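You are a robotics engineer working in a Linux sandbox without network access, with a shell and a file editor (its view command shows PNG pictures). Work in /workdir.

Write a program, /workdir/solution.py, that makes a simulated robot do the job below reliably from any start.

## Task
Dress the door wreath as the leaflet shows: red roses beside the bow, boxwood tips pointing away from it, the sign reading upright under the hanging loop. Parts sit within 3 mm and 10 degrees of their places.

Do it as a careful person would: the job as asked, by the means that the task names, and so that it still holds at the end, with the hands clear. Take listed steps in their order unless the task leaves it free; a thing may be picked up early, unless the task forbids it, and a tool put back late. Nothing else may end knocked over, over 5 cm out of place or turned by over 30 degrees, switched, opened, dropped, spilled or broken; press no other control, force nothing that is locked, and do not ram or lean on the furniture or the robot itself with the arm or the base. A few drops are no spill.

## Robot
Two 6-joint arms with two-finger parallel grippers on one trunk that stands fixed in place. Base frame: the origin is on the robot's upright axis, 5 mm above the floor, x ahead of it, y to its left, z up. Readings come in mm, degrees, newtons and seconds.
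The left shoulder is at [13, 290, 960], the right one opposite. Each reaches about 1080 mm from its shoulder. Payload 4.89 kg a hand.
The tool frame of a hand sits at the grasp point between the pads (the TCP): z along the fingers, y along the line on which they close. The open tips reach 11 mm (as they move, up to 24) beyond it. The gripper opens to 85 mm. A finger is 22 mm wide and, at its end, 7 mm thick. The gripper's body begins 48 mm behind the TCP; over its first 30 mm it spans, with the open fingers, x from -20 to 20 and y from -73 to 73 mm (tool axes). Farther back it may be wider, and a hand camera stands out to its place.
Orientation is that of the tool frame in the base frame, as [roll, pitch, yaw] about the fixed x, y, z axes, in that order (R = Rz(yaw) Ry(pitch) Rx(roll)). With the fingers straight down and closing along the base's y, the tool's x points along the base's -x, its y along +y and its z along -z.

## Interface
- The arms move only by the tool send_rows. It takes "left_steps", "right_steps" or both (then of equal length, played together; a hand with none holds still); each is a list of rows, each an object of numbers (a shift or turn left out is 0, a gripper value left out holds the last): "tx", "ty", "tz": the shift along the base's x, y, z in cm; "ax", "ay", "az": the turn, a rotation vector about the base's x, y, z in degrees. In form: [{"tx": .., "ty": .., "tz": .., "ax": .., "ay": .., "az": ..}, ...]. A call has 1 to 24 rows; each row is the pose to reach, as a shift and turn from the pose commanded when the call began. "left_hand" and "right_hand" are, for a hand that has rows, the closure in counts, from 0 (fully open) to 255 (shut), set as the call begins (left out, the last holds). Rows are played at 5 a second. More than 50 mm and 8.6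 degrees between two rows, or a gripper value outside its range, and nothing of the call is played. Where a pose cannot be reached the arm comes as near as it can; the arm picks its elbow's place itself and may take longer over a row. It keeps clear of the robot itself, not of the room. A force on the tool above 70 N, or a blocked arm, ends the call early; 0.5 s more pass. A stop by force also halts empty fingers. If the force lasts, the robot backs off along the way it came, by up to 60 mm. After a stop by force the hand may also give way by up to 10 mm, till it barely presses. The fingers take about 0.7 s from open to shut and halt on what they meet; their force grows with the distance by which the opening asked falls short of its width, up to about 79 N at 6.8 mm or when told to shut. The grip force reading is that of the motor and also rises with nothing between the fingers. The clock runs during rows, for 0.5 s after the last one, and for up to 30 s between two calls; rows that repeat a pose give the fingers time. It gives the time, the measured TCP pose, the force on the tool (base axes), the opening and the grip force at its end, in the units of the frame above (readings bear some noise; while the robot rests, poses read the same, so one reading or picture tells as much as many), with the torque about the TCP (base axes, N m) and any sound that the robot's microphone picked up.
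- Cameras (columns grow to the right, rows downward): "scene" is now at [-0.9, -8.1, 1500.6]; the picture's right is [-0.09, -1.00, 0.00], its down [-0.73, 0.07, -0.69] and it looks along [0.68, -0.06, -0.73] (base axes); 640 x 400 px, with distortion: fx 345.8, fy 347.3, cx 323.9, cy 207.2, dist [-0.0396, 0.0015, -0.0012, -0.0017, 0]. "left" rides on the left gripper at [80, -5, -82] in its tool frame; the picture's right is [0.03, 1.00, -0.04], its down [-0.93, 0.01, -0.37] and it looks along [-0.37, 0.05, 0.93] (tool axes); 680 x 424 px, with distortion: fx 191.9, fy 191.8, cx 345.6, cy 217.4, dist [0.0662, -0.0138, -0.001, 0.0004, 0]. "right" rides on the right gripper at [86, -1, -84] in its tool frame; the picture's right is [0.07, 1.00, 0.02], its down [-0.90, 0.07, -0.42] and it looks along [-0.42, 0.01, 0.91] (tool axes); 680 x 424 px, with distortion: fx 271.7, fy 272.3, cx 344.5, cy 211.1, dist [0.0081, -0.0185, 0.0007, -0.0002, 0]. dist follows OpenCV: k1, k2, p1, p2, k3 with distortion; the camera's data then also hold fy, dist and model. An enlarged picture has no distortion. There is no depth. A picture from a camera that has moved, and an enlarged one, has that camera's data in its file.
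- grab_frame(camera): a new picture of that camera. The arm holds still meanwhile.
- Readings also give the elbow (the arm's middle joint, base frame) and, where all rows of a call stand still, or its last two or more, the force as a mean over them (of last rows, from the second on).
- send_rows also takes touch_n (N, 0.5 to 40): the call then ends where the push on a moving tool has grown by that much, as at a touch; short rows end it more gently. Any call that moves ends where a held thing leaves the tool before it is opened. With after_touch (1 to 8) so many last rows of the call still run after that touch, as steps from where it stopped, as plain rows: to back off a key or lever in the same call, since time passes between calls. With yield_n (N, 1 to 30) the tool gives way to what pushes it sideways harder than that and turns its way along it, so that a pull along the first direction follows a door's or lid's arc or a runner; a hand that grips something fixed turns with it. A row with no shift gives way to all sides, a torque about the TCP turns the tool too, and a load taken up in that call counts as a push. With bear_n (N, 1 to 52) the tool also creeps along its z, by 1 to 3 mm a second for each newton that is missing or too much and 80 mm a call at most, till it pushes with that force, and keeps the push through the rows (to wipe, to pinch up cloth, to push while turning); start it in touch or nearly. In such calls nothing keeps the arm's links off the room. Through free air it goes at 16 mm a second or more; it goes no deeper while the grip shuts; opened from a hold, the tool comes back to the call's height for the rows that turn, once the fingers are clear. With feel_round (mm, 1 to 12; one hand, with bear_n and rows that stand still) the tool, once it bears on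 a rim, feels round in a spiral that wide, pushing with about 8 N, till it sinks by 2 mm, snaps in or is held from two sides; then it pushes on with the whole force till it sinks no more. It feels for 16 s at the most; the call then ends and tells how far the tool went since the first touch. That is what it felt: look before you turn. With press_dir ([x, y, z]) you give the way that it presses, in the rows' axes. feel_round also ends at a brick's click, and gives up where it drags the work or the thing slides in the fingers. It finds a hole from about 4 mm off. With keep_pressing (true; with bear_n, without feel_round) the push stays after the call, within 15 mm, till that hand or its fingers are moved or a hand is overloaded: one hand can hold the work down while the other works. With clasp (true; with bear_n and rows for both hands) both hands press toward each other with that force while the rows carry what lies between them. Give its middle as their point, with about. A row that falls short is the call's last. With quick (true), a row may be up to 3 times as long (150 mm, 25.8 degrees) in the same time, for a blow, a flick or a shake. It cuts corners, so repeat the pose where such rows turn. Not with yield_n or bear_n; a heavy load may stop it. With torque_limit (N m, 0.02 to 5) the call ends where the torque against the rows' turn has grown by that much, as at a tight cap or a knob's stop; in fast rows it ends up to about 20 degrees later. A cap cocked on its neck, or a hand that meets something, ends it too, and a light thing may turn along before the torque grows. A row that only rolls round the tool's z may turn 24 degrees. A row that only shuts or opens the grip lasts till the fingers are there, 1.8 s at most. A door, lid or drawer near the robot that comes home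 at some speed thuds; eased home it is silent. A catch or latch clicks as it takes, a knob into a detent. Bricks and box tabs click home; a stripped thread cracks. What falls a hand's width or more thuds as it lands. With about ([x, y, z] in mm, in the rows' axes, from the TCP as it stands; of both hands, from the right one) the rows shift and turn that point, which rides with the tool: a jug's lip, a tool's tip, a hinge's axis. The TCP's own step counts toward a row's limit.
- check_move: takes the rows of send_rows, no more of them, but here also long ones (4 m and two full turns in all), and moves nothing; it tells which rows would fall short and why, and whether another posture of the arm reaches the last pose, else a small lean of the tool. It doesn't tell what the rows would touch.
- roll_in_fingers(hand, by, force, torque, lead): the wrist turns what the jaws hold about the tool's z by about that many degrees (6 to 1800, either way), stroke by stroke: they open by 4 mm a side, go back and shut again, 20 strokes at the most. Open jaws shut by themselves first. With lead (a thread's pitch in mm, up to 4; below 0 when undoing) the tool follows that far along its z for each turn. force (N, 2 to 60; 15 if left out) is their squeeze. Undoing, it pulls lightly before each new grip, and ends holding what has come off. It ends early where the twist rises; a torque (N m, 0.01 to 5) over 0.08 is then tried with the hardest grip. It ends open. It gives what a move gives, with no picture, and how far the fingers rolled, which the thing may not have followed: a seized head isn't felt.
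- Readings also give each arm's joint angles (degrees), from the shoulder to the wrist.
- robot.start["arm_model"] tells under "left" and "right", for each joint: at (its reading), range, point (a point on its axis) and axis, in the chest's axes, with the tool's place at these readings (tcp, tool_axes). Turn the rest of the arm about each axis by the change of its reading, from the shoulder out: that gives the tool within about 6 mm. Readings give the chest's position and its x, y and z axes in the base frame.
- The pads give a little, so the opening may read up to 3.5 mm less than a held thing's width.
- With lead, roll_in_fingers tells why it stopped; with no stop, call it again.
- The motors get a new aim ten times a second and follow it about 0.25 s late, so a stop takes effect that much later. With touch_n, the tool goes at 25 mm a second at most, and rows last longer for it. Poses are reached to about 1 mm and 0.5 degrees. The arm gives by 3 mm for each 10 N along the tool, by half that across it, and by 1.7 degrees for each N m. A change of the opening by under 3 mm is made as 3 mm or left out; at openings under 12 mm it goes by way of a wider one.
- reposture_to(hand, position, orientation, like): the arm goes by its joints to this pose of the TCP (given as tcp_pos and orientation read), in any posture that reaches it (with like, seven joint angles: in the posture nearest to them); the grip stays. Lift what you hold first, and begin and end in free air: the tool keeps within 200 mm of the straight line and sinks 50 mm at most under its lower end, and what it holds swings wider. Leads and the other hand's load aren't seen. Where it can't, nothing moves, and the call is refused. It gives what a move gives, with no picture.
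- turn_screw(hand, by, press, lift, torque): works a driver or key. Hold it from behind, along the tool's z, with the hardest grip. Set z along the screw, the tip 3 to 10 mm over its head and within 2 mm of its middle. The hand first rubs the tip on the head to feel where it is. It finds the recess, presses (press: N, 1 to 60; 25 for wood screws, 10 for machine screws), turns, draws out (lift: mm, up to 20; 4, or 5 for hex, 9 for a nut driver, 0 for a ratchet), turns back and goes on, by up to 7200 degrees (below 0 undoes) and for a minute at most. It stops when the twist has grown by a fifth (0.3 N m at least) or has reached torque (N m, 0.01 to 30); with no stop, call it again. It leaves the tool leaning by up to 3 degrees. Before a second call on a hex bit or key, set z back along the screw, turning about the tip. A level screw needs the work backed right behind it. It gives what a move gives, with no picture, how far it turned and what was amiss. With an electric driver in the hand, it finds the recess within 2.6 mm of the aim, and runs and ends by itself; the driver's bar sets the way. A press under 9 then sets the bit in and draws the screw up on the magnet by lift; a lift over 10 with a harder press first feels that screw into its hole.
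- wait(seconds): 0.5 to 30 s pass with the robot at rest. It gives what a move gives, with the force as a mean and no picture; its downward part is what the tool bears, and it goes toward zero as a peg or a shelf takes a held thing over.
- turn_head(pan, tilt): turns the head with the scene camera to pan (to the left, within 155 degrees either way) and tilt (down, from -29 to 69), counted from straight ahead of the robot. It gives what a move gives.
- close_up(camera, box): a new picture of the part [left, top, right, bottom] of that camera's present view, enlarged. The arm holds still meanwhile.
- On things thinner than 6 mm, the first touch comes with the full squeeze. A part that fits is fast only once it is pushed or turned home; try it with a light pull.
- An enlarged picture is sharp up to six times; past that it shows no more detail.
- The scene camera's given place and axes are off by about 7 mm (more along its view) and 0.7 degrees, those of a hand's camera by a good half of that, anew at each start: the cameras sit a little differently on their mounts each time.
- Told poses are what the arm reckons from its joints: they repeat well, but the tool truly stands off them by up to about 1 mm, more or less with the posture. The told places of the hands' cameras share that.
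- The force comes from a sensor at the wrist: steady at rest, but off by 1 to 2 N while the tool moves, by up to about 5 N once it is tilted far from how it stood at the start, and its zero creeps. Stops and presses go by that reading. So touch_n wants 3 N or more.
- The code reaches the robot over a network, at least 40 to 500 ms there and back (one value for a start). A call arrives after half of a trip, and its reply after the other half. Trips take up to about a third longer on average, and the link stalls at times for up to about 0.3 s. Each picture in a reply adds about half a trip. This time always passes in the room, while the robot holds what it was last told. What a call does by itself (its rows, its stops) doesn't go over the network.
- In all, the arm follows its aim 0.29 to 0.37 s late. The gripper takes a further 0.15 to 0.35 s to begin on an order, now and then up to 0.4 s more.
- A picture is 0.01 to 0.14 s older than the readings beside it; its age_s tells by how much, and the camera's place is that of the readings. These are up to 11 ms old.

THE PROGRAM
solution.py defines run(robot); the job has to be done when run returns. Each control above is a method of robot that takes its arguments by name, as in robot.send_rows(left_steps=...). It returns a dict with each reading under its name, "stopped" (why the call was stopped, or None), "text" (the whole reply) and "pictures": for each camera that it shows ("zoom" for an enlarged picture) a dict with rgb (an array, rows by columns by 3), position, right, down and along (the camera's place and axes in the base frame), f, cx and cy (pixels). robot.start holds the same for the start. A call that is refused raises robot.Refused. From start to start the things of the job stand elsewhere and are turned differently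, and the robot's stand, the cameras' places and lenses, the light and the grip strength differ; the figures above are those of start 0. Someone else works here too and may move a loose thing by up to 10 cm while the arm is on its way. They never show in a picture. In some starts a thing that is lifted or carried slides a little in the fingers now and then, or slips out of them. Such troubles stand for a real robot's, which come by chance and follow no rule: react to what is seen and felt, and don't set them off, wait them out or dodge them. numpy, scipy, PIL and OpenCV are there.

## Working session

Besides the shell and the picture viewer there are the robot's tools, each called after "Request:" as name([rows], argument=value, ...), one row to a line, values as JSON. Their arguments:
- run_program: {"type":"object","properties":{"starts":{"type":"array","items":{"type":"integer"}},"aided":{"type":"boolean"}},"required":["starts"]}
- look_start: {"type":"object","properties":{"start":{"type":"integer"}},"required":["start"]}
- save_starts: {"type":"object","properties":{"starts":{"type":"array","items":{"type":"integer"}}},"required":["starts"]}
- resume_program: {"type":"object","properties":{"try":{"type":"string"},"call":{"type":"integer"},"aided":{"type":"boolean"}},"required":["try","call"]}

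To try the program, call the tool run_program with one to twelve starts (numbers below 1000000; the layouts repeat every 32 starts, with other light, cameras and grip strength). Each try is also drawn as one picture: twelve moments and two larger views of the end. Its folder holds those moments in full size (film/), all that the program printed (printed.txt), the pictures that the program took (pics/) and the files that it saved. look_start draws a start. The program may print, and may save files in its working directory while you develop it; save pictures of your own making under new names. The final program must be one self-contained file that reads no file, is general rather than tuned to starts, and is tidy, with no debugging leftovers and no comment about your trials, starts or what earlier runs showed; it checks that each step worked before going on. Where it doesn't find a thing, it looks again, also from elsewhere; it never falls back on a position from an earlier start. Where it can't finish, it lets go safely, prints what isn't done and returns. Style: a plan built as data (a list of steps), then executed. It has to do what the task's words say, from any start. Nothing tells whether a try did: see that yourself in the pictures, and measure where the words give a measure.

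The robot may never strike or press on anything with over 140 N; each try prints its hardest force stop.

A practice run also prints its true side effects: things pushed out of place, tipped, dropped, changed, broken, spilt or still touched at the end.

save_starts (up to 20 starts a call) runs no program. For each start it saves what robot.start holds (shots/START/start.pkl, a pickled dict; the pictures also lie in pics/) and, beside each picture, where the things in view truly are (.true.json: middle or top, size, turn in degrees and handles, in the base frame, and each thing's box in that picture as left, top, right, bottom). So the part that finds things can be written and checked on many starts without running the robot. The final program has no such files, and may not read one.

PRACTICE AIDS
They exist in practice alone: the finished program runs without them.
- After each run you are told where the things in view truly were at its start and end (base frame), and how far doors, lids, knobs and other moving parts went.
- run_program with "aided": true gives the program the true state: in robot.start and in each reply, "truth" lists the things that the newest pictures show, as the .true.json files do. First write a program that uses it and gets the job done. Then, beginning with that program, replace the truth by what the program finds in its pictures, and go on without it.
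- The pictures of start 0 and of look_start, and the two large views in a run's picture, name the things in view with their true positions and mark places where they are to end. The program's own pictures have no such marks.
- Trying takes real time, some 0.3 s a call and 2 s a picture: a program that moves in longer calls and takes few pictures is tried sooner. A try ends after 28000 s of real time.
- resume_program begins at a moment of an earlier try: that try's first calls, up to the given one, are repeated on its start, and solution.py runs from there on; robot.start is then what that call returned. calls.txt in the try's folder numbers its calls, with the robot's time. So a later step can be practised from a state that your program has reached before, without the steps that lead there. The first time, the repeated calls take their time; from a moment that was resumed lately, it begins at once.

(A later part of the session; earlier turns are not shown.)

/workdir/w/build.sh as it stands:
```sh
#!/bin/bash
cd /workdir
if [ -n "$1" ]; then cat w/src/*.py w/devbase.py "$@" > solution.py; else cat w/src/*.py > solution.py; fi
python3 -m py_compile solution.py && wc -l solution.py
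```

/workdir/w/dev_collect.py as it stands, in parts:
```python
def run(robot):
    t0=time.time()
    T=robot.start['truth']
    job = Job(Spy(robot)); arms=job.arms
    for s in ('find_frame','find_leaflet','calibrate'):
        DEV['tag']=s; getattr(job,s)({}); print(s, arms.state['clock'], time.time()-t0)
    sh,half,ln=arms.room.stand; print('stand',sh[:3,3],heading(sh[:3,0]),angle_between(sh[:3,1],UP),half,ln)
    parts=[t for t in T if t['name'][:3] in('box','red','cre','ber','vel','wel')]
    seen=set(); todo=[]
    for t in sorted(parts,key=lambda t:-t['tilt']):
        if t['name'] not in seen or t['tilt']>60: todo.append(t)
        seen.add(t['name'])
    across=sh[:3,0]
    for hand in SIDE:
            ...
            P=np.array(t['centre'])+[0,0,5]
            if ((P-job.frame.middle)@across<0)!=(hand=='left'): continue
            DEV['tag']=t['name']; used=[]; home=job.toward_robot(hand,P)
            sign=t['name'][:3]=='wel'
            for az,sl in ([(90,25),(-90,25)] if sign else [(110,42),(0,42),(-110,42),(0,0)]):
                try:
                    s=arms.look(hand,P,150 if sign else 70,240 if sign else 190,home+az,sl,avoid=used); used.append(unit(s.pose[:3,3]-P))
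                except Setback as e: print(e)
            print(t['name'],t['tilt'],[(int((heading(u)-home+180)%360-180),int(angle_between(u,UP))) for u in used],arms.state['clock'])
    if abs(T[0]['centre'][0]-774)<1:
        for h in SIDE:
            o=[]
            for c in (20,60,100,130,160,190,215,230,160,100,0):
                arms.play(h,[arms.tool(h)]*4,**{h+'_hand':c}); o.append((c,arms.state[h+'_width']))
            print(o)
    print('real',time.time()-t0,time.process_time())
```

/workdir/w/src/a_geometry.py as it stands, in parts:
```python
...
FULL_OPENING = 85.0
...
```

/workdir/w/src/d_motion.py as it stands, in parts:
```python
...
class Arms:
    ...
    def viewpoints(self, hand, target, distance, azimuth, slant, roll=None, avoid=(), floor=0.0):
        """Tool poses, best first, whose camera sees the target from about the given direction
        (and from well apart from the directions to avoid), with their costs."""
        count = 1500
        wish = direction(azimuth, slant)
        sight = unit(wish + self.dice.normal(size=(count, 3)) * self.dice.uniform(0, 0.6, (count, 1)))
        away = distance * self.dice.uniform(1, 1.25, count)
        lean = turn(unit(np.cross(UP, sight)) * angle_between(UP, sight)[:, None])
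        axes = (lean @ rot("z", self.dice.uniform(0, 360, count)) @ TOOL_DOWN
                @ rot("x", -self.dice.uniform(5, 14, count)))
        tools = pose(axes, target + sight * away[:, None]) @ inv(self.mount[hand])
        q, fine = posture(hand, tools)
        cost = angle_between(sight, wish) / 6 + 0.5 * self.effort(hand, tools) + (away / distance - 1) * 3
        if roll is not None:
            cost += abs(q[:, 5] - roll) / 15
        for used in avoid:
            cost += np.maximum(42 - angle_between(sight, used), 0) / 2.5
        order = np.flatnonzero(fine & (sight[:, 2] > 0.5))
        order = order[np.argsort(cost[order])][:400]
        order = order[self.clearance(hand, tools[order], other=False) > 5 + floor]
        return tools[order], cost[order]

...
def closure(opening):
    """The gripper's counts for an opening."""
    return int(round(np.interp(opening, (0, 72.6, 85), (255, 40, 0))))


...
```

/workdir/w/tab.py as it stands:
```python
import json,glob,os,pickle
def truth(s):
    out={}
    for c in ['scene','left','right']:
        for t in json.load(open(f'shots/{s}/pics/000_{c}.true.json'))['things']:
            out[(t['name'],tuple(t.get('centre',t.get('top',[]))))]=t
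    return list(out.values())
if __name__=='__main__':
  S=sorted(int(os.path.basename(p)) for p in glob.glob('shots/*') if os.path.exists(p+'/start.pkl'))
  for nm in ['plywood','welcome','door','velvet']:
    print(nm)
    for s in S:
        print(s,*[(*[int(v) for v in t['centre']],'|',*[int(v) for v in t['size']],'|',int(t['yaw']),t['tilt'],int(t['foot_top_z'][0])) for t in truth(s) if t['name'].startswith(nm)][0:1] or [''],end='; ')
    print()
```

Request:
run_program(starts=[32,27,18], aided=true)

```text
start 32: the program ran to its end; ended at 166 s after 101 calls; force stops 0; side effects: none; picture: runs/009_start32/film.png
truly, at the start (base frame, mm): plywood wreath frame middle [774.0, -117.0, 750.0], turned -48.0 degrees; boxwood pick middle [809.0, -364.0, 758.0], turned -127.0 degrees; boxwood pick middle [591.0, -3.0, 763.0], turned 42.0 degrees; boxwood pick middle [916.0, -300.0, 763.0], turned 134.0 degrees; boxwood pick middle [653.0, 53.0, 763.0], turned 42.0 degrees; red felt rose middle [1098.0, -341.0, 752.0], turned -72.0 degrees; red felt rose middle [714.0, 185.0, 763.0], turned 42.0 degrees; cream felt rose middle [1003.0, -194.0, 761.0], turned 71.0 degrees; cream felt rose middle [704.0, 98.0, 761.0], turned -81.0 degrees; berry pick middle [840.0, -440.0, 753.0], turned 132.0 degrees; berry pick middle [1015.0, -377.0, 763.0], turned 63.0 degrees; velvet bow pick middle [940.0, -399.0, 763.0], turned 44.0 degrees; welcome sign middle [591.0, 138.0, 757.0], turned 36.0 degrees; left pick board middle [631.0, 98.0, 746.0], turned -48.0 degrees
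truly, at the end (base frame, mm): plywood wreath frame middle [774.0, -117.0, 750.0], turned -48.0 degrees; boxwood pick middle [809.0, -364.0, 758.0], turned -127.0 degrees; boxwood pick middle [591.0, -3.0, 763.0], turned 42.0 degrees; boxwood pick middle [916.0, -300.0, 763.0], turned 134.0 degrees; boxwood pick middle [653.0, 53.0, 763.0], turned 42.0 degrees; red felt rose middle [1098.0, -341.0, 752.0], turned -72.0 degrees; red felt rose middle [714.0, 185.0, 763.0], turned 42.0 degrees; cream felt rose middle [1003.0, -194.0, 761.0], turned 71.0 degrees; cream felt rose middle [704.0, 98.0, 761.0], turned -81.0 degrees; berry pick middle [840.0, -440.0, 753.0], turned 132.0 degrees; berry pick middle [1015.0, -377.0, 763.0], turned 63.0 degrees; velvet bow pick middle [940.0, -399.0, 763.0], turned 44.0 degrees; welcome sign middle [591.0, 138.0, 757.0], turned 36.0 degrees; right pick board middle [955.0, -308.0, 746.0], turned -46.0 degrees; left pick board middle [631.0, 98.0, 746.0], turned -48.0 degrees
find_frame 2.9 3.1867575645446777
find_leaflet 7.4 7.3555004596710205
calib [11, 10, 9, 10, 8, 9, 10, 9, 10, 10] 0.1290500039486853 [ 762.6 -128.   752. ] 1.0001740268469157 735.463024727727 -48.38839170359096
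calibrate 45.5 36.8435742855072
stand [953.4  18.1 743.7] -48.8505736089943 30.280309707181523 222.8661410567946 318.5139831265084
red felt rose 131 [(110, 39), (-2, 40), (-106, 41), (-53, 2)] 65.0
welcome sign 0 [(86, 24), (-88, 26)] 70.2
boxwood pick 36 [(109, 41), (1, 41), (-110, 41), (117, 0)] 88.5
cream felt rose 0 [(99, 28), (0, 41), (-98, 44), (-75, 2)] 99.8
berry pick 0 [(109, 40), (0, 42), (-109, 42), (-16, 0)] 111.3
velvet bow pick 0 [(108, 41), (1, 41), (-108, 42), (-52, 0)] 124.2
[(20, 78.4), (60, 65.3), (100, 52.4), (130, 41.1), (160, 31.3), (190, 21.2), (215, 13.3), (230, 8.8), (160, 32.0), (100, 52.0), (0, 85.2)]
[(20, 78.4), (60, 65.3), (100, 52.4), (130, 42.3), (160, 32.5), (190, 21.2), (215, 13.3), (230, 8.8), (160, 31.6), (100, 51.7), (0, 85.2)]
real 116.34955167770386 3.40965023

start 27: the program ran to its end; ended at 157 s after 77 calls; force stops 0; side effects: none; picture: runs/009_start27/film.png
truly, at the start (base frame, mm): plywood wreath frame middle [712.0, -76.0, 761.0], turned -33.0 degrees; boxwood pick middle [762.0, -339.0, 775.0], turned 54.0 degrees; boxwood pick middle [400.0, -48.0, 766.0], turned 0.0 degrees; boxwood pick middle [811.0, -271.0, 775.0], turned 54.0 degrees; boxwood pick middle [534.0, 38.0, 775.0], turned 44.0 degrees; red felt rose middle [915.0, -285.0, 772.0], turned -66.0 degrees; red felt rose middle [673.0, 198.0, 763.0], turned 41.0 degrees; cream felt rose middle [887.0, -166.0, 772.0], turned 123.0 degrees; cream felt rose middle [563.0, 134.0, 771.0], turned -135.0 degrees; berry pick middle [826.0, -175.0, 769.0], turned -132.0 degrees; berry pick middle [1040.0, -296.0, 765.0], turned 16.0 degrees; velvet bow pick middle [889.0, -417.0, 782.0], turned -150.0 degrees; welcome sign middle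 [481.0, 123.0, 769.0], turned -147.0 degrees; left pick board middle [510.0, 84.0, 757.0], turned -46.0 degrees; door wreath leaflet middle [902.0, 113.0, 871.0], turned -45.0 degrees
truly, at the end (base frame, mm): plywood wreath frame middle [712.0, -76.0, 761.0], turned -33.0 degrees; boxwood pick middle [762.0, -339.0, 775.0], turned 54.0 degrees; boxwood pick middle [400.0, -48.0, 766.0], turned 0.0 degrees; boxwood pick middle [811.0, -271.0, 775.0], turned 54.0 degrees; boxwood pick middle [534.0, 38.0, 775.0], turned 44.0 degrees; red felt rose middle [915.0, -285.0, 772.0], turned -66.0 degrees; red felt rose middle [673.0, 198.0, 763.0], turned 41.0 degrees; cream felt rose middle [887.0, -166.0, 772.0], turned 123.0 degrees; cream felt rose middle [563.0, 134.0, 771.0], turned -135.0 degrees; berry pick middle [826.0, -175.0, 769.0], turned -132.0 degrees; berry pick middle [1040.0, -296.0, 765.0], turned 16.0 degrees; velvet bow pick middle [889.0, -417.0, 782.0], turned -150.0 degrees; welcome sign middle [481.0, 123.0, 769.0], turned -147.0 degrees; left pick board middle [510.0, 84.0, 757.0], turned -46.0 degrees; right pick board middle [860.0, -289.0, 757.0], turned -36.0 degrees; door wreath leaflet middle [902.0, 113.0, 871.0], turned -45.0 degrees
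find_frame 3.2 3.5077993869781494
find_leaflet 8.7 8.137818098068237
calib [11, 10, 8, 11, 8, 11, 8, 8, 10, 9] 0.15177293887337298 [704.  -89.1 763. ] 1.0177939094230797 746.1986451722469 -32.87182302901742
calibrate 55.7 42.46306538581848
stand [832.3  46.7 743.3] -44.37866337113132 30.159551771466063 215 310.0551988943589
the left camera cannot get a view
red felt rose 180 [(109, 42), (1, 40), (-78, 0)] 73.8
cream felt rose 89 [(110, 41), (0, 41), (-110, 41), (-25, 0)] 89.9
boxwood pick 7 [(118, 36), (0, 43), (-110, 40), (-22, 1)] 107.5
welcome sign 0 [(91, 24), (-91, 25)] 114.3
berry pick 109 [(110, 42), (0, 41), (-109, 41), (-174, 1)] 138.6
velvet bow pick 90 [(109, 42), (0, 41), (-110, 42), (-163, 0)] 156.5
real 111.96009302139282 3.314493193

start 18: the program ran to its end; ended at 127 s after 75 calls; force stops 0; side effects: none; picture: runs/009_start18/film.png
truly, at the start (base frame, mm): plywood wreath frame middle [477.0, -451.0, 748.0], turned -84.0 degrees; boxwood pick middle [335.0, -739.0, 759.0], turned -76.0 degrees; boxwood pick middle [309.0, -222.0, 759.0], turned 173.0 degrees; boxwood pick middle [453.0, -669.0, 763.0], turned 14.0 degrees; boxwood pick middle [412.0, -252.0, 763.0], turned 4.0 degrees; red felt rose middle [527.0, -752.0, 760.0], turned -42.0 degrees; red felt rose middle [549.0, -242.0, 760.0], turned -117.0 degrees; cream felt rose middle [586.0, -637.0, 760.0], turned 42.0 degrees; cream felt rose middle [474.0, -203.0, 759.0], turned 25.0 degrees; berry pick middle [524.0, -652.0, 761.0], turned -76.0 degrees; berry pick middle [552.0, -864.0, 752.0], turned 68.0 degrees; velvet bow pick middle [400.0, -843.0, 751.0], turned 2.0 degrees; welcome sign middle [422.0, -156.0, 756.0], turned -9.0 degrees;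 left pick board middle [423.0, -198.0, 744.0], turned -86.0 degrees; door wreath leaflet middle [731.0, -374.0, 856.0], turned -86.0 degrees; right pick board middle [480.0, -717.0, 744.0], turned -76.0 degrees
truly, at the end (base frame, mm): plywood wreath frame middle [477.0, -451.0, 748.0], turned -84.0 degrees; boxwood pick middle [335.0, -739.0, 759.0], turned -76.0 degrees; boxwood pick middle [309.0, -222.0, 759.0], turned 173.0 degrees; boxwood pick middle [453.0, -669.0, 763.0], turned 14.0 degrees; boxwood pick middle [412.0, -252.0, 763.0], turned 4.0 degrees; red felt rose middle [527.0, -752.0, 760.0], turned -42.0 degrees; red felt rose middle [549.0, -242.0, 760.0], turned -117.0 degrees; cream felt rose middle [586.0, -637.0, 760.0], turned 42.0 degrees; cream felt rose middle [474.0, -203.0, 759.0], turned 25.0 degrees; berry pick middle [524.0, -652.0, 761.0], turned -76.0 degrees; berry pick middle [552.0, -864.0, 752.0], turned 68.0 degrees; velvet bow pick middle [400.0, -843.0, 751.0], turned 2.0 degrees; welcome sign middle [422.0, -156.0, 756.0], turned -9.0 degrees; right pick board middle [480.0, -717.0, 744.0], turned -76.0 degrees; left pick board middle [423.0, -198.0, 744.0], turned -86.0 degrees; door wreath leaflet middle [731.0, -374.0, 856.0], turned -86.0 degrees
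find_frame 2.2 2.8744945526123047
find_leaflet 6.6 6.84661078453064
calib [11, 11, 8, 11, 8, 11, 10, 9, 10, 9] 0.14795013945734442 [ 461.8 -453.   750.7] 1.0803328932407972 732.915793954382 -84.09432291095261
calibrate 46.8 37.719764947891235
stand [ 645.2 -376.7  742.5] -86.06163015307395 29.776695207664506 215 310
the left camera cannot get a view
cream felt rose 74 [(0, 42), (-105, 41), (62, 1)] 63.5
the left camera cannot get a view
boxwood pick 24 [(2, 42), (-109, 40), (126, 1)] 73.6
welcome sign 0 [(90, 25), (-92, 24)] 78.7
velvet bow pick 28 [(108, 39), (0, 43), (-107, 41), (-40, 3)] 97.4
red felt rose 0 [(111, 41), (-3, 41), (-108, 43), (-91, 1)] 110.7
berry pick 0 [(112, 39), (0, 43), (-107, 40), (12, 2)] 126.4
real 97.41248059272766 3.325390039
```

```bash
cd /workdir; python3 - <<'E'
p='w/src/d_motion.py'; s=open(p).read()
s=s.replace("order = order[np.argsort(cost[order])][:400]","order = order[np.argsort(cost[order])]")
s=s.replace("np.interp(opening, (0, 72.6, 85), (255, 40, 0))","np.interp(opening, (0, FULL_OPENING), (255, 0))")
open(p,'w').write(s)
p='w/dev_collect.py'; s=open(p).read()
s=s.replace("; print(s, arms.state['clock'], time.time()-t0)","").replace("            print(t['name'],t['tilt'],","            (t['name'],t['tilt'],")
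open(p,'w').write(s)
E
w/build.sh w/dev_collect.py
```

```text
890 solution.py
```

Request:
run_program(starts=[1,2,5,6,14,19,24,25,28,39,63,20], aided=true)

```text
start 1: the program ran to its end; ended at 127 s after 79 calls; force stops 0; side effects: none; picture: runs/010_start1/film.png
truly, at the start (base frame, mm): plywood wreath frame middle [711.0, -103.0, 755.0], turned -39.0 degrees; boxwood pick middle [801.0, -307.0, 765.0], turned 111.0 degrees; boxwood pick middle [403.0, -23.0, 761.0], turned -74.0 degrees; boxwood pick middle [910.0, -230.0, 764.0], turned 89.0 degrees; boxwood pick middle [537.0, 75.0, 768.0], turned 47.0 degrees; red felt rose middle [1049.0, -301.0, 757.0], turned 4.0 degrees; red felt rose middle [624.0, 167.0, 766.0], turned -131.0 degrees; cream felt rose middle [993.0, -140.0, 764.0], turned 4.0 degrees; cream felt rose middle [584.0, 124.0, 766.0], turned 16.0 degrees; berry pick middle [923.0, -161.0, 767.0], turned 6.0 degrees; berry pick middle [974.0, -289.0, 765.0], turned 107.0 degrees; velvet bow pick middle [924.0, -380.0, 769.0], turned 50.0 degrees; welcome sign middle [481.0, 154.0, 763.0], turned 74.0 degrees; door wreath leaflet middle [894.0, 190.0, 867.0], turned -31.0 degrees; left pick board middle [511.0, 118.0, 751.0], turned -43.0 degrees; right pick board middle [921.0, -234.0, 751.0], turned -44.0 degrees
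truly, at the end (base frame, mm): plywood wreath frame middle [711.0, -103.0, 755.0], turned -39.0 degrees; boxwood pick middle [801.0, -307.0, 765.0], turned 111.0 degrees; boxwood pick middle [403.0, -23.0, 761.0], turned -74.0 degrees; boxwood pick middle [910.0, -230.0, 764.0], turned 89.0 degrees; boxwood pick middle [537.0, 75.0, 768.0], turned 47.0 degrees; red felt rose middle [1049.0, -301.0, 757.0], turned 4.0 degrees; red felt rose middle [624.0, 167.0, 766.0], turned -131.0 degrees; cream felt rose middle [993.0, -140.0, 764.0], turned 4.0 degrees; cream felt rose middle [584.0, 124.0, 766.0], turned 16.0 degrees; berry pick middle [923.0, -161.0, 767.0], turned 6.0 degrees; berry pick middle [974.0, -289.0, 765.0], turned 107.0 degrees; velvet bow pick middle [924.0, -380.0, 769.0], turned 50.0 degrees; welcome sign middle [481.0, 154.0, 763.0], turned 74.0 degrees; left pick board middle [511.0, 118.0, 751.0], turned -43.0 degrees; right pick board middle [921.0, -234.0, 751.0], turned -44.0 degrees; door wreath leaflet middle [894.0, 190.0, 867.0], turned -31.0 degrees
calib [11, 10, 9, 11, 8, 11, 9, 9, 11, 9] 0.1432486371608509 [ 701.1 -115.   757.7] 1.002253267177057 741.1289232865563 -38.6532128034752
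stand [843.  102.2 743.8] -29.581587481997204 30.050871202607862 215.1009176990744 311.7846820915264
real 96.19577670097351 3.490792538

start 2: the program ran to its end; ended at 150 s after 79 calls; force stops 0; side effects: none; picture: runs/010_start2/film.png
truly, at the start (base frame, mm): plywood wreath frame middle [686.0, -167.0, 756.0], turned -52.0 degrees; boxwood pick middle [695.0, -451.0, 759.0], turned -77.0 degrees; boxwood pick middle [449.0, -106.0, 769.0], turned 39.0 degrees; boxwood pick middle [822.0, -351.0, 769.0], turned 42.0 degrees; boxwood pick middle [516.0, -52.0, 769.0], turned 39.0 degrees; red felt rose middle [957.0, -392.0, 761.0], turned 79.0 degrees; red felt rose middle [629.0, 132.0, 758.0], turned -135.0 degrees; cream felt rose middle [855.0, -201.0, 758.0], turned -71.0 degrees; cream felt rose middle [571.0, -8.0, 767.0], turned -166.0 degrees; berry pick middle [768.0, -478.0, 766.0], turned -174.0 degrees; berry pick middle [1055.0, -384.0, 759.0], turned -22.0 degrees; velvet bow pick middle [933.0, -524.0, 760.0], turned -174.0 degrees; welcome sign middle [471.0, 43.0, 763.0], turned -142.0 degrees; left pick board middle [495.0, -3.0, 751.0], turned -51.0 degrees; door wreath leaflet middle [941.0, -10.0, 870.0], turned -45.0 degrees
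truly, at the end (base frame, mm): plywood wreath frame middle [686.0, -167.0, 756.0], turned -52.0 degrees; boxwood pick middle [695.0, -451.0, 759.0], turned -77.0 degrees; boxwood pick middle [449.0, -106.0, 769.0], turned 39.0 degrees; boxwood pick middle [822.0, -351.0, 769.0], turned 42.0 degrees; boxwood pick middle [516.0, -52.0, 769.0], turned 39.0 degrees; red felt rose middle [957.0, -392.0, 761.0], turned 79.0 degrees; red felt rose middle [629.0, 132.0, 758.0], turned -135.0 degrees; cream felt rose middle [855.0, -201.0, 758.0], turned -71.0 degrees; cream felt rose middle [571.0, -8.0, 767.0], turned -166.0 degrees; berry pick middle [768.0, -478.0, 766.0], turned -174.0 degrees; berry pick middle [1055.0, -384.0, 759.0], turned -22.0 degrees; velvet bow pick middle [933.0, -524.0, 760.0], turned -174.0 degrees; welcome sign middle [471.0, 43.0, 763.0], turned -142.0 degrees; left pick board middle [495.0, -3.0, 751.0], turned -51.0 degrees; right pick board middle [866.0, -379.0, 751.0], turned -48.0 degrees; towel middle [1323.0, -579.0, 762.0], its own corners [[1438.0, -599.0, 741.0], [1329.0, -491.0, 741.0], [1247.0, -449.0, 748.0], [1329.0, -636.0, 776.0]], 24% lying open
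calib [11, 10, 7, 10, 8, 9, 11, 9, 10, 8] 0.1264525273366474 [ 673.7 -176.9  757.6] 1.030834582068476 740.6193204997514 -52.18069729821744
stand [858.6 -85.  742.8] -45.2151881106571 30.23208434792983 220.3740756707567 321.37369550636805
real 106.463458776474 3.549640305

start 5: the program ran to its end; ended at 151 s after 79 calls; force stops 0; side effects: none; picture: runs/010_start5/film.png
truly, at the start (base frame, mm): plywood wreath frame middle [780.0, -125.0, 766.0], turned -44.0 degrees; boxwood pick middle [820.0, -419.0, 780.0], turned 54.0 degrees; boxwood pick middle [507.0, -88.0, 775.0], turned -67.0 degrees; boxwood pick middle [845.0, -305.0, 775.0], turned 78.0 degrees; boxwood pick middle [569.0, -4.0, 777.0], turned -20.0 degrees; red felt rose middle [993.0, -401.0, 775.0], turned -47.0 degrees; red felt rose middle [730.0, 124.0, 778.0], turned -14.0 degrees; cream felt rose middle [995.0, -274.0, 775.0], turned -12.0 degrees; cream felt rose middle [669.0, 47.0, 777.0], turned -3.0 degrees; berry pick middle [875.0, -247.0, 770.0], turned 171.0 degrees; berry pick middle [1100.0, -367.0, 770.0], turned -11.0 degrees; velvet bow pick middle [910.0, -524.0, 771.0], turned 54.0 degrees; welcome sign middle [556.0, 94.0, 774.0], turned 38.0 degrees; left pick board middle [592.0, 48.0, 762.0], turned -48.0 degrees; door wreath leaflet middle [960.0, 70.0, 875.0], turned -54.0 degrees; right pick board middle [922.0, -367.0, 762.0], turned -36.0 degrees
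truly, at the end (base frame, mm): plywood wreath frame middle [780.0, -125.0, 766.0], turned -44.0 degrees; boxwood pick middle [820.0, -419.0, 780.0], turned 54.0 degrees; boxwood pick middle [507.0, -88.0, 775.0], turned -67.0 degrees; boxwood pick middle [845.0, -305.0, 775.0], turned 78.0 degrees; boxwood pick middle [569.0, -4.0, 777.0], turned -20.0 degrees; red felt rose middle [993.0, -401.0, 775.0], turned -47.0 degrees; red felt rose middle [730.0, 124.0, 778.0], turned -14.0 degrees; cream felt rose middle [995.0, -274.0, 775.0], turned -12.0 degrees; cream felt rose middle [669.0, 47.0, 777.0], turned -3.0 degrees; berry pick middle [875.0, -247.0, 770.0], turned 171.0 degrees; berry pick middle [1100.0, -367.0, 770.0], turned -11.0 degrees; velvet bow pick middle [910.0, -524.0, 771.0], turned 54.0 degrees; welcome sign middle [556.0, 94.0, 774.0], turned 38.0 degrees; right pick board middle [922.0, -367.0, 762.0], turned -36.0 degrees; left pick board middle [592.0, 48.0, 762.0], turned -48.0 degrees; door wreath leaflet middle [960.0, 70.0, 875.0], turned -54.0 degrees
calib [11, 10, 9, 10, 8, 11, 10, 10, 9, 8] 0.140751402515315 [ 768.9 -136.3  768.2] 1.053566200311287 750.7974414085548 -44.19656860105193
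stand [876.9  18.8 742.5] -53.18307972068968 30.30045283121526 215 323.04830029911477
real 109.69956517219543 3.366510675

start 6: the program ran to its end; ended at 134 s after 79 calls; force stops 0; side effects: none; picture: runs/010_start6/film.png
truly, at the start (base frame, mm): plywood wreath frame middle [734.0, -59.0, 766.0], turned -57.0 degrees; boxwood pick middle [827.0, -230.0, 779.0], turned 0.0 degrees; boxwood pick middle [452.0, -51.0, 772.0], turned -53.0 degrees; boxwood pick middle [924.0, -203.0, 777.0], turned 142.0 degrees; boxwood pick middle [532.0, 118.0, 775.0], turned 45.0 degrees; red felt rose middle [1075.0, -288.0, 768.0], turned 147.0 degrees; red felt rose middle [595.0, 221.0, 775.0], turned -21.0 degrees; cream felt rose middle [980.0, -85.0, 777.0], turned 68.0 degrees; cream felt rose middle [607.0, 150.0, 777.0], turned -60.0 degrees; berry pick middle [902.0, -391.0, 780.0], turned 72.0 degrees; berry pick middle [1050.0, -154.0, 779.0], turned -103.0 degrees; velvet bow pick middle [952.0, -342.0, 777.0], turned 28.0 degrees; welcome sign middle [487.0, 168.0, 773.0], turned -127.0 degrees; left pick board middle [530.0, 136.0, 761.0], turned -37.0 degrees; door wreath leaflet middle [930.0, 179.0, 874.0], turned -34.0 degrees
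truly, at the end (base frame, mm): plywood wreath frame middle [734.0, -59.0, 766.0], turned -57.0 degrees; boxwood pick middle [827.0, -230.0, 779.0], turned 0.0 degrees; boxwood pick middle [452.0, -51.0, 772.0], turned -53.0 degrees; boxwood pick middle [924.0, -203.0, 777.0], turned 142.0 degrees; boxwood pick middle [532.0, 118.0, 775.0], turned 45.0 degrees; red felt rose middle [1075.0, -288.0, 768.0], turned 147.0 degrees; red felt rose middle [595.0, 221.0, 775.0], turned -21.0 degrees; cream felt rose middle [980.0, -85.0, 777.0], turned 68.0 degrees; cream felt rose middle [607.0, 150.0, 777.0], turned -60.0 degrees; berry pick middle [902.0, -391.0, 780.0], turned 72.0 degrees; berry pick middle [1050.0, -154.0, 779.0], turned -103.0 degrees; velvet bow pick middle [952.0, -342.0, 777.0], turned 28.0 degrees; welcome sign middle [487.0, 168.0, 773.0], turned -127.0 degrees; left pick board middle [530.0, 136.0, 761.0], turned -37.0 degrees; right pick board middle [940.0, -213.0, 761.0], turned -41.0 degrees
calib [11, 9, 9, 10, 7, 11, 11, 9, 10, 9] 0.1657314731069556 [720.7 -68.4 767.2] 1.087124862039502 749.2982512874685 -56.868984310703446
stand [896.9 107.8 741.8] -33.992719556218546 29.555200311898705 215 310
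real 102.76487112045288 3.504625179

start 14: the program ran to its end; ended at 135 s after 79 calls; force stops 0; side effects: none; picture: runs/010_start14/film.png
truly, at the start (base frame, mm): plywood wreath frame middle [652.0, -65.0, 759.0], turned -49.0 degrees; boxwood pick middle [696.0, -385.0, 761.0], turned -11.0 degrees; boxwood pick middle [418.0, -28.0, 772.0], turned 46.0 degrees; boxwood pick middle [729.0, -231.0, 765.0], turned -112.0 degrees; boxwood pick middle [473.0, 30.0, 772.0], turned 46.0 degrees; red felt rose middle [963.0, -336.0, 761.0], turned -75.0 degrees; red felt rose middle [557.0, 118.0, 769.0], turned -100.0 degrees; cream felt rose middle [821.0, -133.0, 770.0], turned 57.0 degrees; cream felt rose middle [518.0, 77.0, 769.0], turned -146.0 degrees; berry pick middle [859.0, -205.0, 769.0], turned -69.0 degrees; berry pick middle [902.0, -434.0, 762.0], turned -173.0 degrees; velvet bow pick middle [853.0, -392.0, 768.0], turned -29.0 degrees; welcome sign middle [409.0, 113.0, 766.0], turned -113.0 degrees; left pick board middle [448.0, 72.0, 755.0], turned -44.0 degrees; door wreath leaflet middle [867.0, 117.0, 874.0], turned -46.0 degrees
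truly, at the end (base frame, mm): plywood wreath frame middle [652.0, -65.0, 759.0], turned -49.0 degrees; boxwood pick middle [696.0, -385.0, 761.0], turned -11.0 degrees; boxwood pick middle [418.0, -28.0, 772.0], turned 46.0 degrees; boxwood pick middle [729.0, -231.0, 765.0], turned -112.0 degrees; boxwood pick middle [473.0, 30.0, 772.0], turned 46.0 degrees; red felt rose middle [963.0, -336.0, 761.0], turned -75.0 degrees; red felt rose middle [557.0, 118.0, 769.0], turned -100.0 degrees; cream felt rose middle [821.0, -133.0, 770.0], turned 57.0 degrees; cream felt rose middle [518.0, 77.0, 769.0], turned -146.0 degrees; berry pick middle [859.0, -205.0, 769.0], turned -69.0 degrees; berry pick middle [902.0, -434.0, 762.0], turned -173.0 degrees; velvet bow pick middle [853.0, -392.0, 768.0], turned -29.0 degrees; welcome sign middle [409.0, 113.0, 766.0], turned -113.0 degrees; right pick board middle [839.0, -266.0, 755.0], turned -32.0 degrees; left pick board middle [448.0, 72.0, 755.0], turned -44.0 degrees; door wreath leaflet middle [867.0, 117.0, 874.0], turned -46.0 degrees
calib [11, 8, 9, 7, 8, 11, 11, 11, 11, 10] 0.13167394115925424 [641.4 -74.6 761.2] 0.9600661140167817 745.4014816542569 -48.538311058173925
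stand [804.4  55.5 744. ] -45.59713671648748 30.187059148975806 234.8934486927888 324.16041406297126
real 101.88374209403992 3.621199013

start 19: the program ran to its end; ended at 145 s after 80 calls; force stops 0; side effects: none; picture: runs/010_start19/film.png
truly, at the start (base frame, mm): plywood wreath frame middle [462.0, -419.0, 745.0], turned -79.0 degrees; boxwood pick middle [416.0, -663.0, 758.0], turned 9.0 degrees; boxwood pick middle [279.0, -203.0, 747.0], turned 82.0 degrees; boxwood pick middle [538.0, -687.0, 755.0], turned 165.0 degrees; boxwood pick middle [433.0, -218.0, 758.0], turned 2.0 degrees; red felt rose middle [568.0, -818.0, 747.0], turned 10.0 degrees; red felt rose middle [555.0, -213.0, 755.0], turned -15.0 degrees; cream felt rose middle [616.0, -633.0, 755.0], turned 169.0 degrees; cream felt rose middle [498.0, -215.0, 755.0], turned 123.0 degrees; berry pick middle [560.0, -608.0, 755.0], turned -148.0 degrees; berry pick middle [410.0, -841.0, 748.0], turned 24.0 degrees; velvet bow pick middle [406.0, -761.0, 761.0], turned 105.0 degrees; welcome sign middle [447.0, -131.0, 752.0], turned -15.0 degrees; left pick board middle [444.0, -170.0, 741.0], turned -88.0 degrees; right pick board middle [516.0, -696.0, 741.0], turned -81.0 degrees; door wreath leaflet middle [761.0, -354.0, 859.0], turned -92.0 degrees
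truly, at the end (base frame, mm): plywood wreath frame middle [462.0, -419.0, 745.0], turned -79.0 degrees; boxwood pick middle [416.0, -663.0, 758.0], turned 9.0 degrees; boxwood pick middle [279.0, -203.0, 747.0], turned 82.0 degrees; boxwood pick middle [538.0, -687.0, 755.0], turned 165.0 degrees; boxwood pick middle [433.0, -218.0, 758.0], turned 2.0 degrees; red felt rose middle [568.0, -818.0, 747.0], turned 10.0 degrees; red felt rose middle [555.0, -213.0, 755.0], turned -15.0 degrees; cream felt rose middle [616.0, -633.0, 755.0], turned 169.0 degrees; cream felt rose middle [498.0, -215.0, 755.0], turned 123.0 degrees; berry pick middle [560.0, -608.0, 755.0], turned -148.0 degrees; berry pick middle [410.0, -841.0, 748.0], turned 24.0 degrees; velvet bow pick middle [406.0, -761.0, 761.0], turned 105.0 degrees; welcome sign middle [447.0, -131.0, 752.0], turned -15.0 degrees; right pick board middle [516.0, -696.0, 741.0], turned -81.0 degrees; left pick board middle [444.0, -170.0, 741.0], turned -88.0 degrees; door wreath leaflet middle [761.0, -354.0, 859.0], turned -92.0 degrees
calib [11, 11, 9, 11, 10, 10, 10, 9, 8, 10] 0.1188789114000349 [ 447.3 -421.7  746.5] 0.9647416395052362 730.5328043069883 -79.27700466025729
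stand [ 661.8 -356.5  744.8] -91.25336869869793 30.391859849963517 223.002547507503 310
real 103.70467233657837 3.437244177

start 24: the program ran to its end; ended at 140 s after 80 calls; force stops 0; side effects: none; picture: runs/010_start24/film.png
truly, at the start (base frame, mm): plywood wreath frame middle [700.0, 39.0, 748.0], turned -56.0 degrees; boxwood pick middle [687.0, -187.0, 754.0], turned 54.0 degrees; boxwood pick middle [398.0, 43.0, 757.0], turned -125.0 degrees; boxwood pick middle [783.0, -109.0, 758.0], turned -35.0 degrees; boxwood pick middle [509.0, 139.0, 762.0], turned 55.0 degrees; red felt rose middle [993.0, -181.0, 750.0], turned 72.0 degrees; red felt rose middle [546.0, 288.0, 759.0], turned -132.0 degrees; cream felt rose middle [872.0, -30.0, 758.0], turned 35.0 degrees; cream felt rose middle [551.0, 197.0, 760.0], turned 153.0 degrees; berry pick middle [792.0, -279.0, 759.0], turned -49.0 degrees; berry pick middle [981.0, -259.0, 752.0], turned 125.0 degrees; velvet bow pick middle [898.0, -359.0, 752.0], turned 25.0 degrees; welcome sign middle [436.0, 208.0, 756.0], turned -126.0 degrees; left pick board middle [475.0, 180.0, 744.0], turned -35.0 degrees; right pick board middle [869.0, -161.0, 744.0], turned -42.0 degrees; door wreath leaflet middle [869.0, 243.0, 861.0], turned -38.0 degrees
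truly, at the end (base frame, mm): plywood wreath frame middle [700.0, 39.0, 748.0], turned -56.0 degrees; boxwood pick middle [687.0, -187.0, 754.0], turned 54.0 degrees; boxwood pick middle [398.0, 43.0, 757.0], turned -125.0 degrees; boxwood pick middle [783.0, -109.0, 758.0], turned -35.0 degrees; boxwood pick middle [509.0, 139.0, 762.0], turned 55.0 degrees; red felt rose middle [993.0, -181.0, 750.0], turned 72.0 degrees; red felt rose middle [546.0, 288.0, 759.0], turned -132.0 degrees; cream felt rose middle [872.0, -30.0, 758.0], turned 35.0 degrees; cream felt rose middle [551.0, 197.0, 760.0], turned 153.0 degrees; berry pick middle [792.0, -279.0, 759.0], turned -49.0 degrees; berry pick middle [981.0, -259.0, 752.0], turned 125.0 degrees; velvet bow pick middle [898.0, -359.0, 752.0], turned 25.0 degrees; welcome sign middle [436.0, 208.0, 756.0], turned -126.0 degrees; left pick board middle [475.0, 180.0, 744.0], turned -35.0 degrees; right pick board middle [869.0, -161.0, 744.0], turned -42.0 degrees; door wreath leaflet middle [869.0, 243.0, 861.0], turned -38.0 degrees
calib [11, 9, 10, 11, 9, 11, 10, 7, 9, 9] 0.12896506179813885 [686.4  30.3 750.6] 1.059752134882662 733.1015274641568 -55.90658458077887
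stand [825.5 151.1 743. ] -37.31703532624856 30.25328840182927 215 310
real 104.85585021972656 3.637857255

start 25: the program ran to its end; ended at 139 s after 79 calls; force stops 0; side effects: none; picture: runs/010_start25/film.png
truly, at the start (base frame, mm): plywood wreath frame middle [665.0, -128.0, 760.0], turned -51.0 degrees; boxwood pick middle [669.0, -406.0, 769.0], turned -103.0 degrees; boxwood pick middle [373.0, -52.0, 763.0], turned -180.0 degrees; boxwood pick middle [761.0, -302.0, 774.0], turned 33.0 degrees; boxwood pick middle [514.0, 40.0, 774.0], turned 42.0 degrees; red felt rose middle [963.0, -369.0, 762.0], turned 4.0 degrees; red felt rose middle [589.0, 167.0, 769.0], turned 27.0 degrees; cream felt rose middle [840.0, -203.0, 767.0], turned -66.0 degrees; cream felt rose middle [571.0, 81.0, 771.0], turned -15.0 degrees; berry pick middle [864.0, -260.0, 768.0], turned -120.0 degrees; berry pick middle [866.0, -406.0, 774.0], turned 38.0 degrees; velvet bow pick middle [790.0, -507.0, 764.0], turned 12.0 degrees; welcome sign middle [459.0, 132.0, 768.0], turned -143.0 degrees; left pick board middle [495.0, 90.0, 756.0], turned -54.0 degrees; right pick board middle [804.0, -334.0, 756.0], turned -51.0 degrees; door wreath leaflet middle [876.0, 61.0, 867.0], turned -49.0 degrees
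truly, at the end (base frame, mm): plywood wreath frame middle [665.0, -128.0, 760.0], turned -51.0 degrees; boxwood pick middle [669.0, -406.0, 769.0], turned -103.0 degrees; boxwood pick middle [373.0, -52.0, 763.0], turned -180.0 degrees; boxwood pick middle [761.0, -302.0, 774.0], turned 33.0 degrees; boxwood pick middle [514.0, 40.0, 774.0], turned 42.0 degrees; red felt rose middle [963.0, -369.0, 762.0], turned 4.0 degrees; red felt rose middle [589.0, 167.0, 769.0], turned 27.0 degrees; cream felt rose middle [840.0, -203.0, 767.0], turned -66.0 degrees; cream felt rose middle [571.0, 81.0, 771.0], turned -15.0 degrees; berry pick middle [864.0, -260.0, 768.0], turned -120.0 degrees; berry pick middle [866.0, -406.0, 774.0], turned 38.0 degrees; velvet bow pick middle [790.0, -507.0, 764.0], turned 12.0 degrees; welcome sign middle [459.0, 132.0, 768.0], turned -143.0 degrees; left pick board middle [495.0, 90.0, 756.0], turned -54.0 degrees; right pick board middle [804.0, -334.0, 756.0], turned -51.0 degrees; door wreath leaflet middle [876.0, 61.0, 867.0], turned -49.0 degrees
calib [11, 8, 9, 10, 8, 11, 11, 10, 10, 8] 0.13318834019650852 [ 652.1 -137.9  761.7] 1.051145502468258 744.3634380525878 -50.93694758140772
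stand [811.   -5.8 742.8] -49.94104331067102 30.005781823792173 215 310
real 103.74913883209229 3.459157359

start 28: the program ran to its end; ended at 138 s after 79 calls; force stops 0; side effects: none; picture: runs/010_start28/film.png
truly, at the start (base frame, mm): plywood wreath frame middle [718.0, -152.0, 749.0], turned -50.0 degrees; boxwood pick middle [741.0, -455.0, 752.0], turned -146.0 degrees; boxwood pick middle [467.0, -111.0, 752.0], turned -110.0 degrees; boxwood pick middle [852.0, -346.0, 762.0], turned 28.0 degrees; boxwood pick middle [586.0, -6.0, 762.0], turned 36.0 degrees; red felt rose middle [935.0, -402.0, 759.0], turned 28.0 degrees; red felt rose middle [686.0, 121.0, 760.0], turned -37.0 degrees; cream felt rose middle [961.0, -287.0, 759.0], turned 151.0 degrees; cream felt rose middle [640.0, 34.0, 759.0], turned 134.0 degrees; berry pick middle [879.0, -194.0, 746.0], turned -154.0 degrees; berry pick middle [1037.0, -437.0, 752.0], turned 54.0 degrees; velvet bow pick middle [934.0, -529.0, 752.0], turned 134.0 degrees; welcome sign middle [531.0, 73.0, 756.0], turned 24.0 degrees; left pick board middle [569.0, 41.0, 745.0], turned -54.0 degrees; door wreath leaflet middle [947.0, 17.0, 862.0], turned -50.0 degrees; right pick board middle [886.0, -382.0, 745.0], turned -62.0 degrees
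truly, at the end (base frame, mm): plywood wreath frame middle [718.0, -152.0, 749.0], turned -50.0 degrees; boxwood pick middle [741.0, -455.0, 752.0], turned -146.0 degrees; boxwood pick middle [467.0, -111.0, 752.0], turned -110.0 degrees; boxwood pick middle [852.0, -346.0, 762.0], turned 28.0 degrees; boxwood pick middle [586.0, -6.0, 762.0], turned 36.0 degrees; red felt rose middle [935.0, -402.0, 759.0], turned 28.0 degrees; red felt rose middle [686.0, 121.0, 760.0], turned -37.0 degrees; cream felt rose middle [961.0, -287.0, 759.0], turned 151.0 degrees; cream felt rose middle [640.0, 34.0, 759.0], turned 134.0 degrees; berry pick middle [879.0, -194.0, 746.0], turned -154.0 degrees; berry pick middle [1037.0, -437.0, 752.0], turned 54.0 degrees; velvet bow pick middle [934.0, -529.0, 752.0], turned 134.0 degrees; welcome sign middle [531.0, 73.0, 756.0], turned 24.0 degrees; right pick board middle [886.0, -382.0, 745.0], turned -62.0 degrees; left pick board middle [569.0, 41.0, 745.0], turned -54.0 degrees; door wreath leaflet middle [947.0, 17.0, 862.0], turned -50.0 degrees
calib [11, 10, 9, 11, 8, 11, 11, 10, 11, 10] 0.13984459685875253 [ 706.8 -161.9  750.5] 0.9861514170676534 734.2324755275185 -49.53693755659772
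stand [876.8 -34.5 744.4] -48.215221413767274 30.314184067503263 215 310
real 104.6916868686676 3.733524511

start 39: the program ran to its end; ended at 158 s after 87 calls; force stops 0; side effects: none; picture: runs/010_start39/film.png
truly, at the start (base frame, mm): plywood wreath frame middle [632.0, -142.0, 754.0], turned -59.0 degrees; boxwood pick middle [642.0, -435.0, 760.0], turned 155.0 degrees; boxwood pick middle [356.0, -91.0, 760.0], turned -62.0 degrees; boxwood pick middle [757.0, -327.0, 768.0], turned 40.0 degrees; boxwood pick middle [487.0, 0.0, 768.0], turned 40.0 degrees; red felt rose middle [910.0, -440.0, 756.0], turned 166.0 degrees; red felt rose middle [608.0, 108.0, 766.0], turned -29.0 degrees; cream felt rose middle [847.0, -236.0, 765.0], turned 139.0 degrees; cream felt rose middle [521.0, 72.0, 763.0], turned -76.0 degrees; berry pick middle [833.0, -306.0, 765.0], turned -98.0 degrees; berry pick middle [951.0, -402.0, 752.0], turned 46.0 degrees; velvet bow pick middle [769.0, -489.0, 765.0], turned 152.0 degrees; welcome sign middle [446.0, 88.0, 762.0], turned -153.0 degrees; door wreath leaflet middle [870.0, 34.0, 867.0], turned -50.0 degrees; left pick board middle [465.0, 48.0, 750.0], turned -50.0 degrees; right pick board middle [802.0, -352.0, 750.0], turned -45.0 degrees
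truly, at the end (base frame, mm): plywood wreath frame middle [632.0, -142.0, 754.0], turned -59.0 degrees; boxwood pick middle [642.0, -435.0, 760.0], turned 155.0 degrees; boxwood pick middle [356.0, -91.0, 760.0], turned -62.0 degrees; boxwood pick middle [757.0, -327.0, 768.0], turned 40.0 degrees; boxwood pick middle [487.0, 0.0, 768.0], turned 40.0 degrees; red felt rose middle [910.0, -440.0, 756.0], turned 166.0 degrees; red felt rose middle [608.0, 108.0, 766.0], turned -29.0 degrees; cream felt rose middle [847.0, -236.0, 765.0], turned 139.0 degrees; cream felt rose middle [521.0, 72.0, 763.0], turned -76.0 degrees; berry pick middle [789.0, -378.0, 763.0], turned 75.0 degrees; berry pick middle [951.0, -402.0, 752.0], turned 46.0 degrees; velvet bow pick middle [769.0, -489.0, 765.0], turned 152.0 degrees; welcome sign middle [446.0, 88.0, 762.0], turned -153.0 degrees; left pick board middle [465.0, 48.0, 750.0], turned -50.0 degrees; right pick board middle [802.0, -352.0, 750.0], turned -45.0 degrees; door wreath leaflet middle [870.0, 34.0, 867.0], turned -50.0 degrees
calib [11, 10, 8, 9, 7, 11, 9, 10, 10, 9] 0.13828917333726795 [ 618.7 -150.1  756.1] 1.0159557758337041 739.3413058025259 -58.94978465056139
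stand [809.4 -31.3 743.3] -51.50274490152829 30.24190987928099 215 310
real 112.02166652679443 3.641312422

start 63: the program ran to its end; ended at 159 s after 87 calls; force stops 0; side effects: none; picture: runs/010_start63/film.png
truly, at the start (base frame, mm): plywood wreath frame middle [755.0, -193.0, 757.0], turned -59.0 degrees; boxwood pick middle [798.0, -505.0, 768.0], turned 113.0 degrees; boxwood pick middle [413.0, -148.0, 763.0], turned 116.0 degrees; boxwood pick middle [716.0, -457.0, 763.0], turned -68.0 degrees; boxwood pick middle [558.0, -77.0, 771.0], turned 35.0 degrees; red felt rose middle [1028.0, -441.0, 765.0], turned -154.0 degrees; red felt rose middle [667.0, 1.0, 769.0], turned 61.0 degrees; cream felt rose middle [989.0, -359.0, 767.0], turned -48.0 degrees; cream felt rose middle [616.0, -35.0, 769.0], turned -110.0 degrees; berry pick middle [851.0, -459.0, 766.0], turned -133.0 degrees; berry pick middle [912.0, -578.0, 761.0], turned 39.0 degrees; velvet bow pick middle [980.0, -521.0, 756.0], turned 46.0 degrees; welcome sign middle [504.0, 6.0, 765.0], turned -141.0 degrees; left pick board middle [539.0, -26.0, 753.0], turned -55.0 degrees; right pick board middle [898.0, -422.0, 753.0], turned -60.0 degrees; door wreath leaflet middle [939.0, -15.0, 864.0], turned -45.0 degrees
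truly, at the end (base frame, mm): plywood wreath frame middle [755.0, -193.0, 757.0], turned -59.0 degrees; boxwood pick middle [798.0, -505.0, 768.0], turned 113.0 degrees; boxwood pick middle [413.0, -148.0, 763.0], turned 116.0 degrees; boxwood pick middle [716.0, -457.0, 763.0], turned -68.0 degrees; boxwood pick middle [558.0, -77.0, 771.0], turned 35.0 degrees; red felt rose middle [1028.0, -441.0, 765.0], turned -154.0 degrees; red felt rose middle [667.0, 1.0, 769.0], turned 61.0 degrees; cream felt rose middle [989.0, -359.0, 767.0], turned -48.0 degrees; cream felt rose middle [616.0, -35.0, 769.0], turned -110.0 degrees; berry pick middle [851.0, -459.0, 766.0], turned -133.0 degrees; berry pick middle [912.0, -578.0, 761.0], turned 39.0 degrees; velvet bow pick middle [980.0, -521.0, 756.0], turned 46.0 degrees; welcome sign middle [504.0, 6.0, 765.0], turned -141.0 degrees; right pick board middle [898.0, -422.0, 753.0], turned -60.0 degrees; left pick board middle [539.0, -26.0, 753.0], turned -55.0 degrees; door wreath leaflet middle [939.0, -15.0, 864.0], turned -45.0 degrees
calib [11, 8, 9, 10, 8, 10, 8, 9, 9, 8] 0.15687387215645884 [ 741.1 -201.7  759.3] 1.0579756013364685 741.8092901357577 -58.66223470826445
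stand [873.7 -79.2 742.6] -44.69992432491907 30.094160894394975 215 310
real 112.86838507652283 3.654175434

start 20: the program ran to its end; ended at 133 s after 80 calls; force stops 0; side effects: none; picture: runs/010_start20/film.png
truly, at the start (base frame, mm): plywood wreath frame middle [538.0, -59.0, 750.0], turned -110.0 degrees; boxwood pick middle [300.0, -257.0, 754.0], turned 27.0 degrees; boxwood pick middle [310.0, 173.0, 755.0], turned 92.0 degrees; boxwood pick middle [431.0, -249.0, 762.0], turned -7.0 degrees; boxwood pick middle [486.0, 152.0, 762.0], turned -17.0 degrees; red felt rose middle [522.0, -426.0, 751.0], turned -134.0 degrees; red felt rose middle [600.0, 116.0, 760.0], turned -157.0 degrees; cream felt rose middle [549.0, -263.0, 760.0], turned -104.0 degrees; cream felt rose middle [547.0, 132.0, 760.0], turned -125.0 degrees; berry pick middle [494.0, -257.0, 761.0], turned 95.0 degrees; berry pick middle [535.0, -347.0, 761.0], turned -75.0 degrees; velvet bow pick middle [296.0, -447.0, 753.0], turned -33.0 degrees; welcome sign middle [523.0, 242.0, 756.0], turned -13.0 degrees; right pick board middle [438.0, -297.0, 746.0], turned -97.0 degrees; left pick board middle [512.0, 192.0, 746.0], turned -107.0 degrees; door wreath leaflet middle [772.0, -95.0, 861.0], turned -97.0 degrees
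truly, at the end (base frame, mm): plywood wreath frame middle [538.0, -59.0, 750.0], turned -110.0 degrees; boxwood pick middle [300.0, -257.0, 754.0], turned 27.0 degrees; boxwood pick middle [310.0, 173.0, 755.0], turned 92.0 degrees; boxwood pick middle [431.0, -249.0, 762.0], turned -7.0 degrees; boxwood pick middle [486.0, 152.0, 762.0], turned -17.0 degrees; red felt rose middle [522.0, -426.0, 751.0], turned -134.0 degrees; red felt rose middle [600.0, 116.0, 760.0], turned -157.0 degrees; cream felt rose middle [549.0, -263.0, 760.0], turned -104.0 degrees; cream felt rose middle [547.0, 132.0, 760.0], turned -125.0 degrees; berry pick middle [494.0, -257.0, 761.0], turned 95.0 degrees; berry pick middle [535.0, -347.0, 761.0], turned -75.0 degrees; velvet bow pick middle [296.0, -447.0, 753.0], turned -33.0 degrees; welcome sign middle [523.0, 242.0, 756.0], turned -13.0 degrees; left pick board middle [512.0, 192.0, 746.0], turned -107.0 degrees; right pick board middle [438.0, -297.0, 746.0], turned -97.0 degrees; towel middle [599.0, -780.0, 758.0], its own corners [[662.0, -879.0, 736.0], [669.0, -726.0, 737.0], [646.0, -637.0, 743.0], [561.0, -823.0, 771.0]], 24% lying open
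calib [11, 11, 7, 8, 9, 11, 7, 9, 9, 9] 0.1376918121113567 [524.8 -53.9 751.1] 0.9437380324858771 735.5539165141265 -110.02961742406352
stand [689.1 -79.3 744.7] -97.46212423835058 29.821160731087485 215 310
real 101.35429310798645 3.531512772
```

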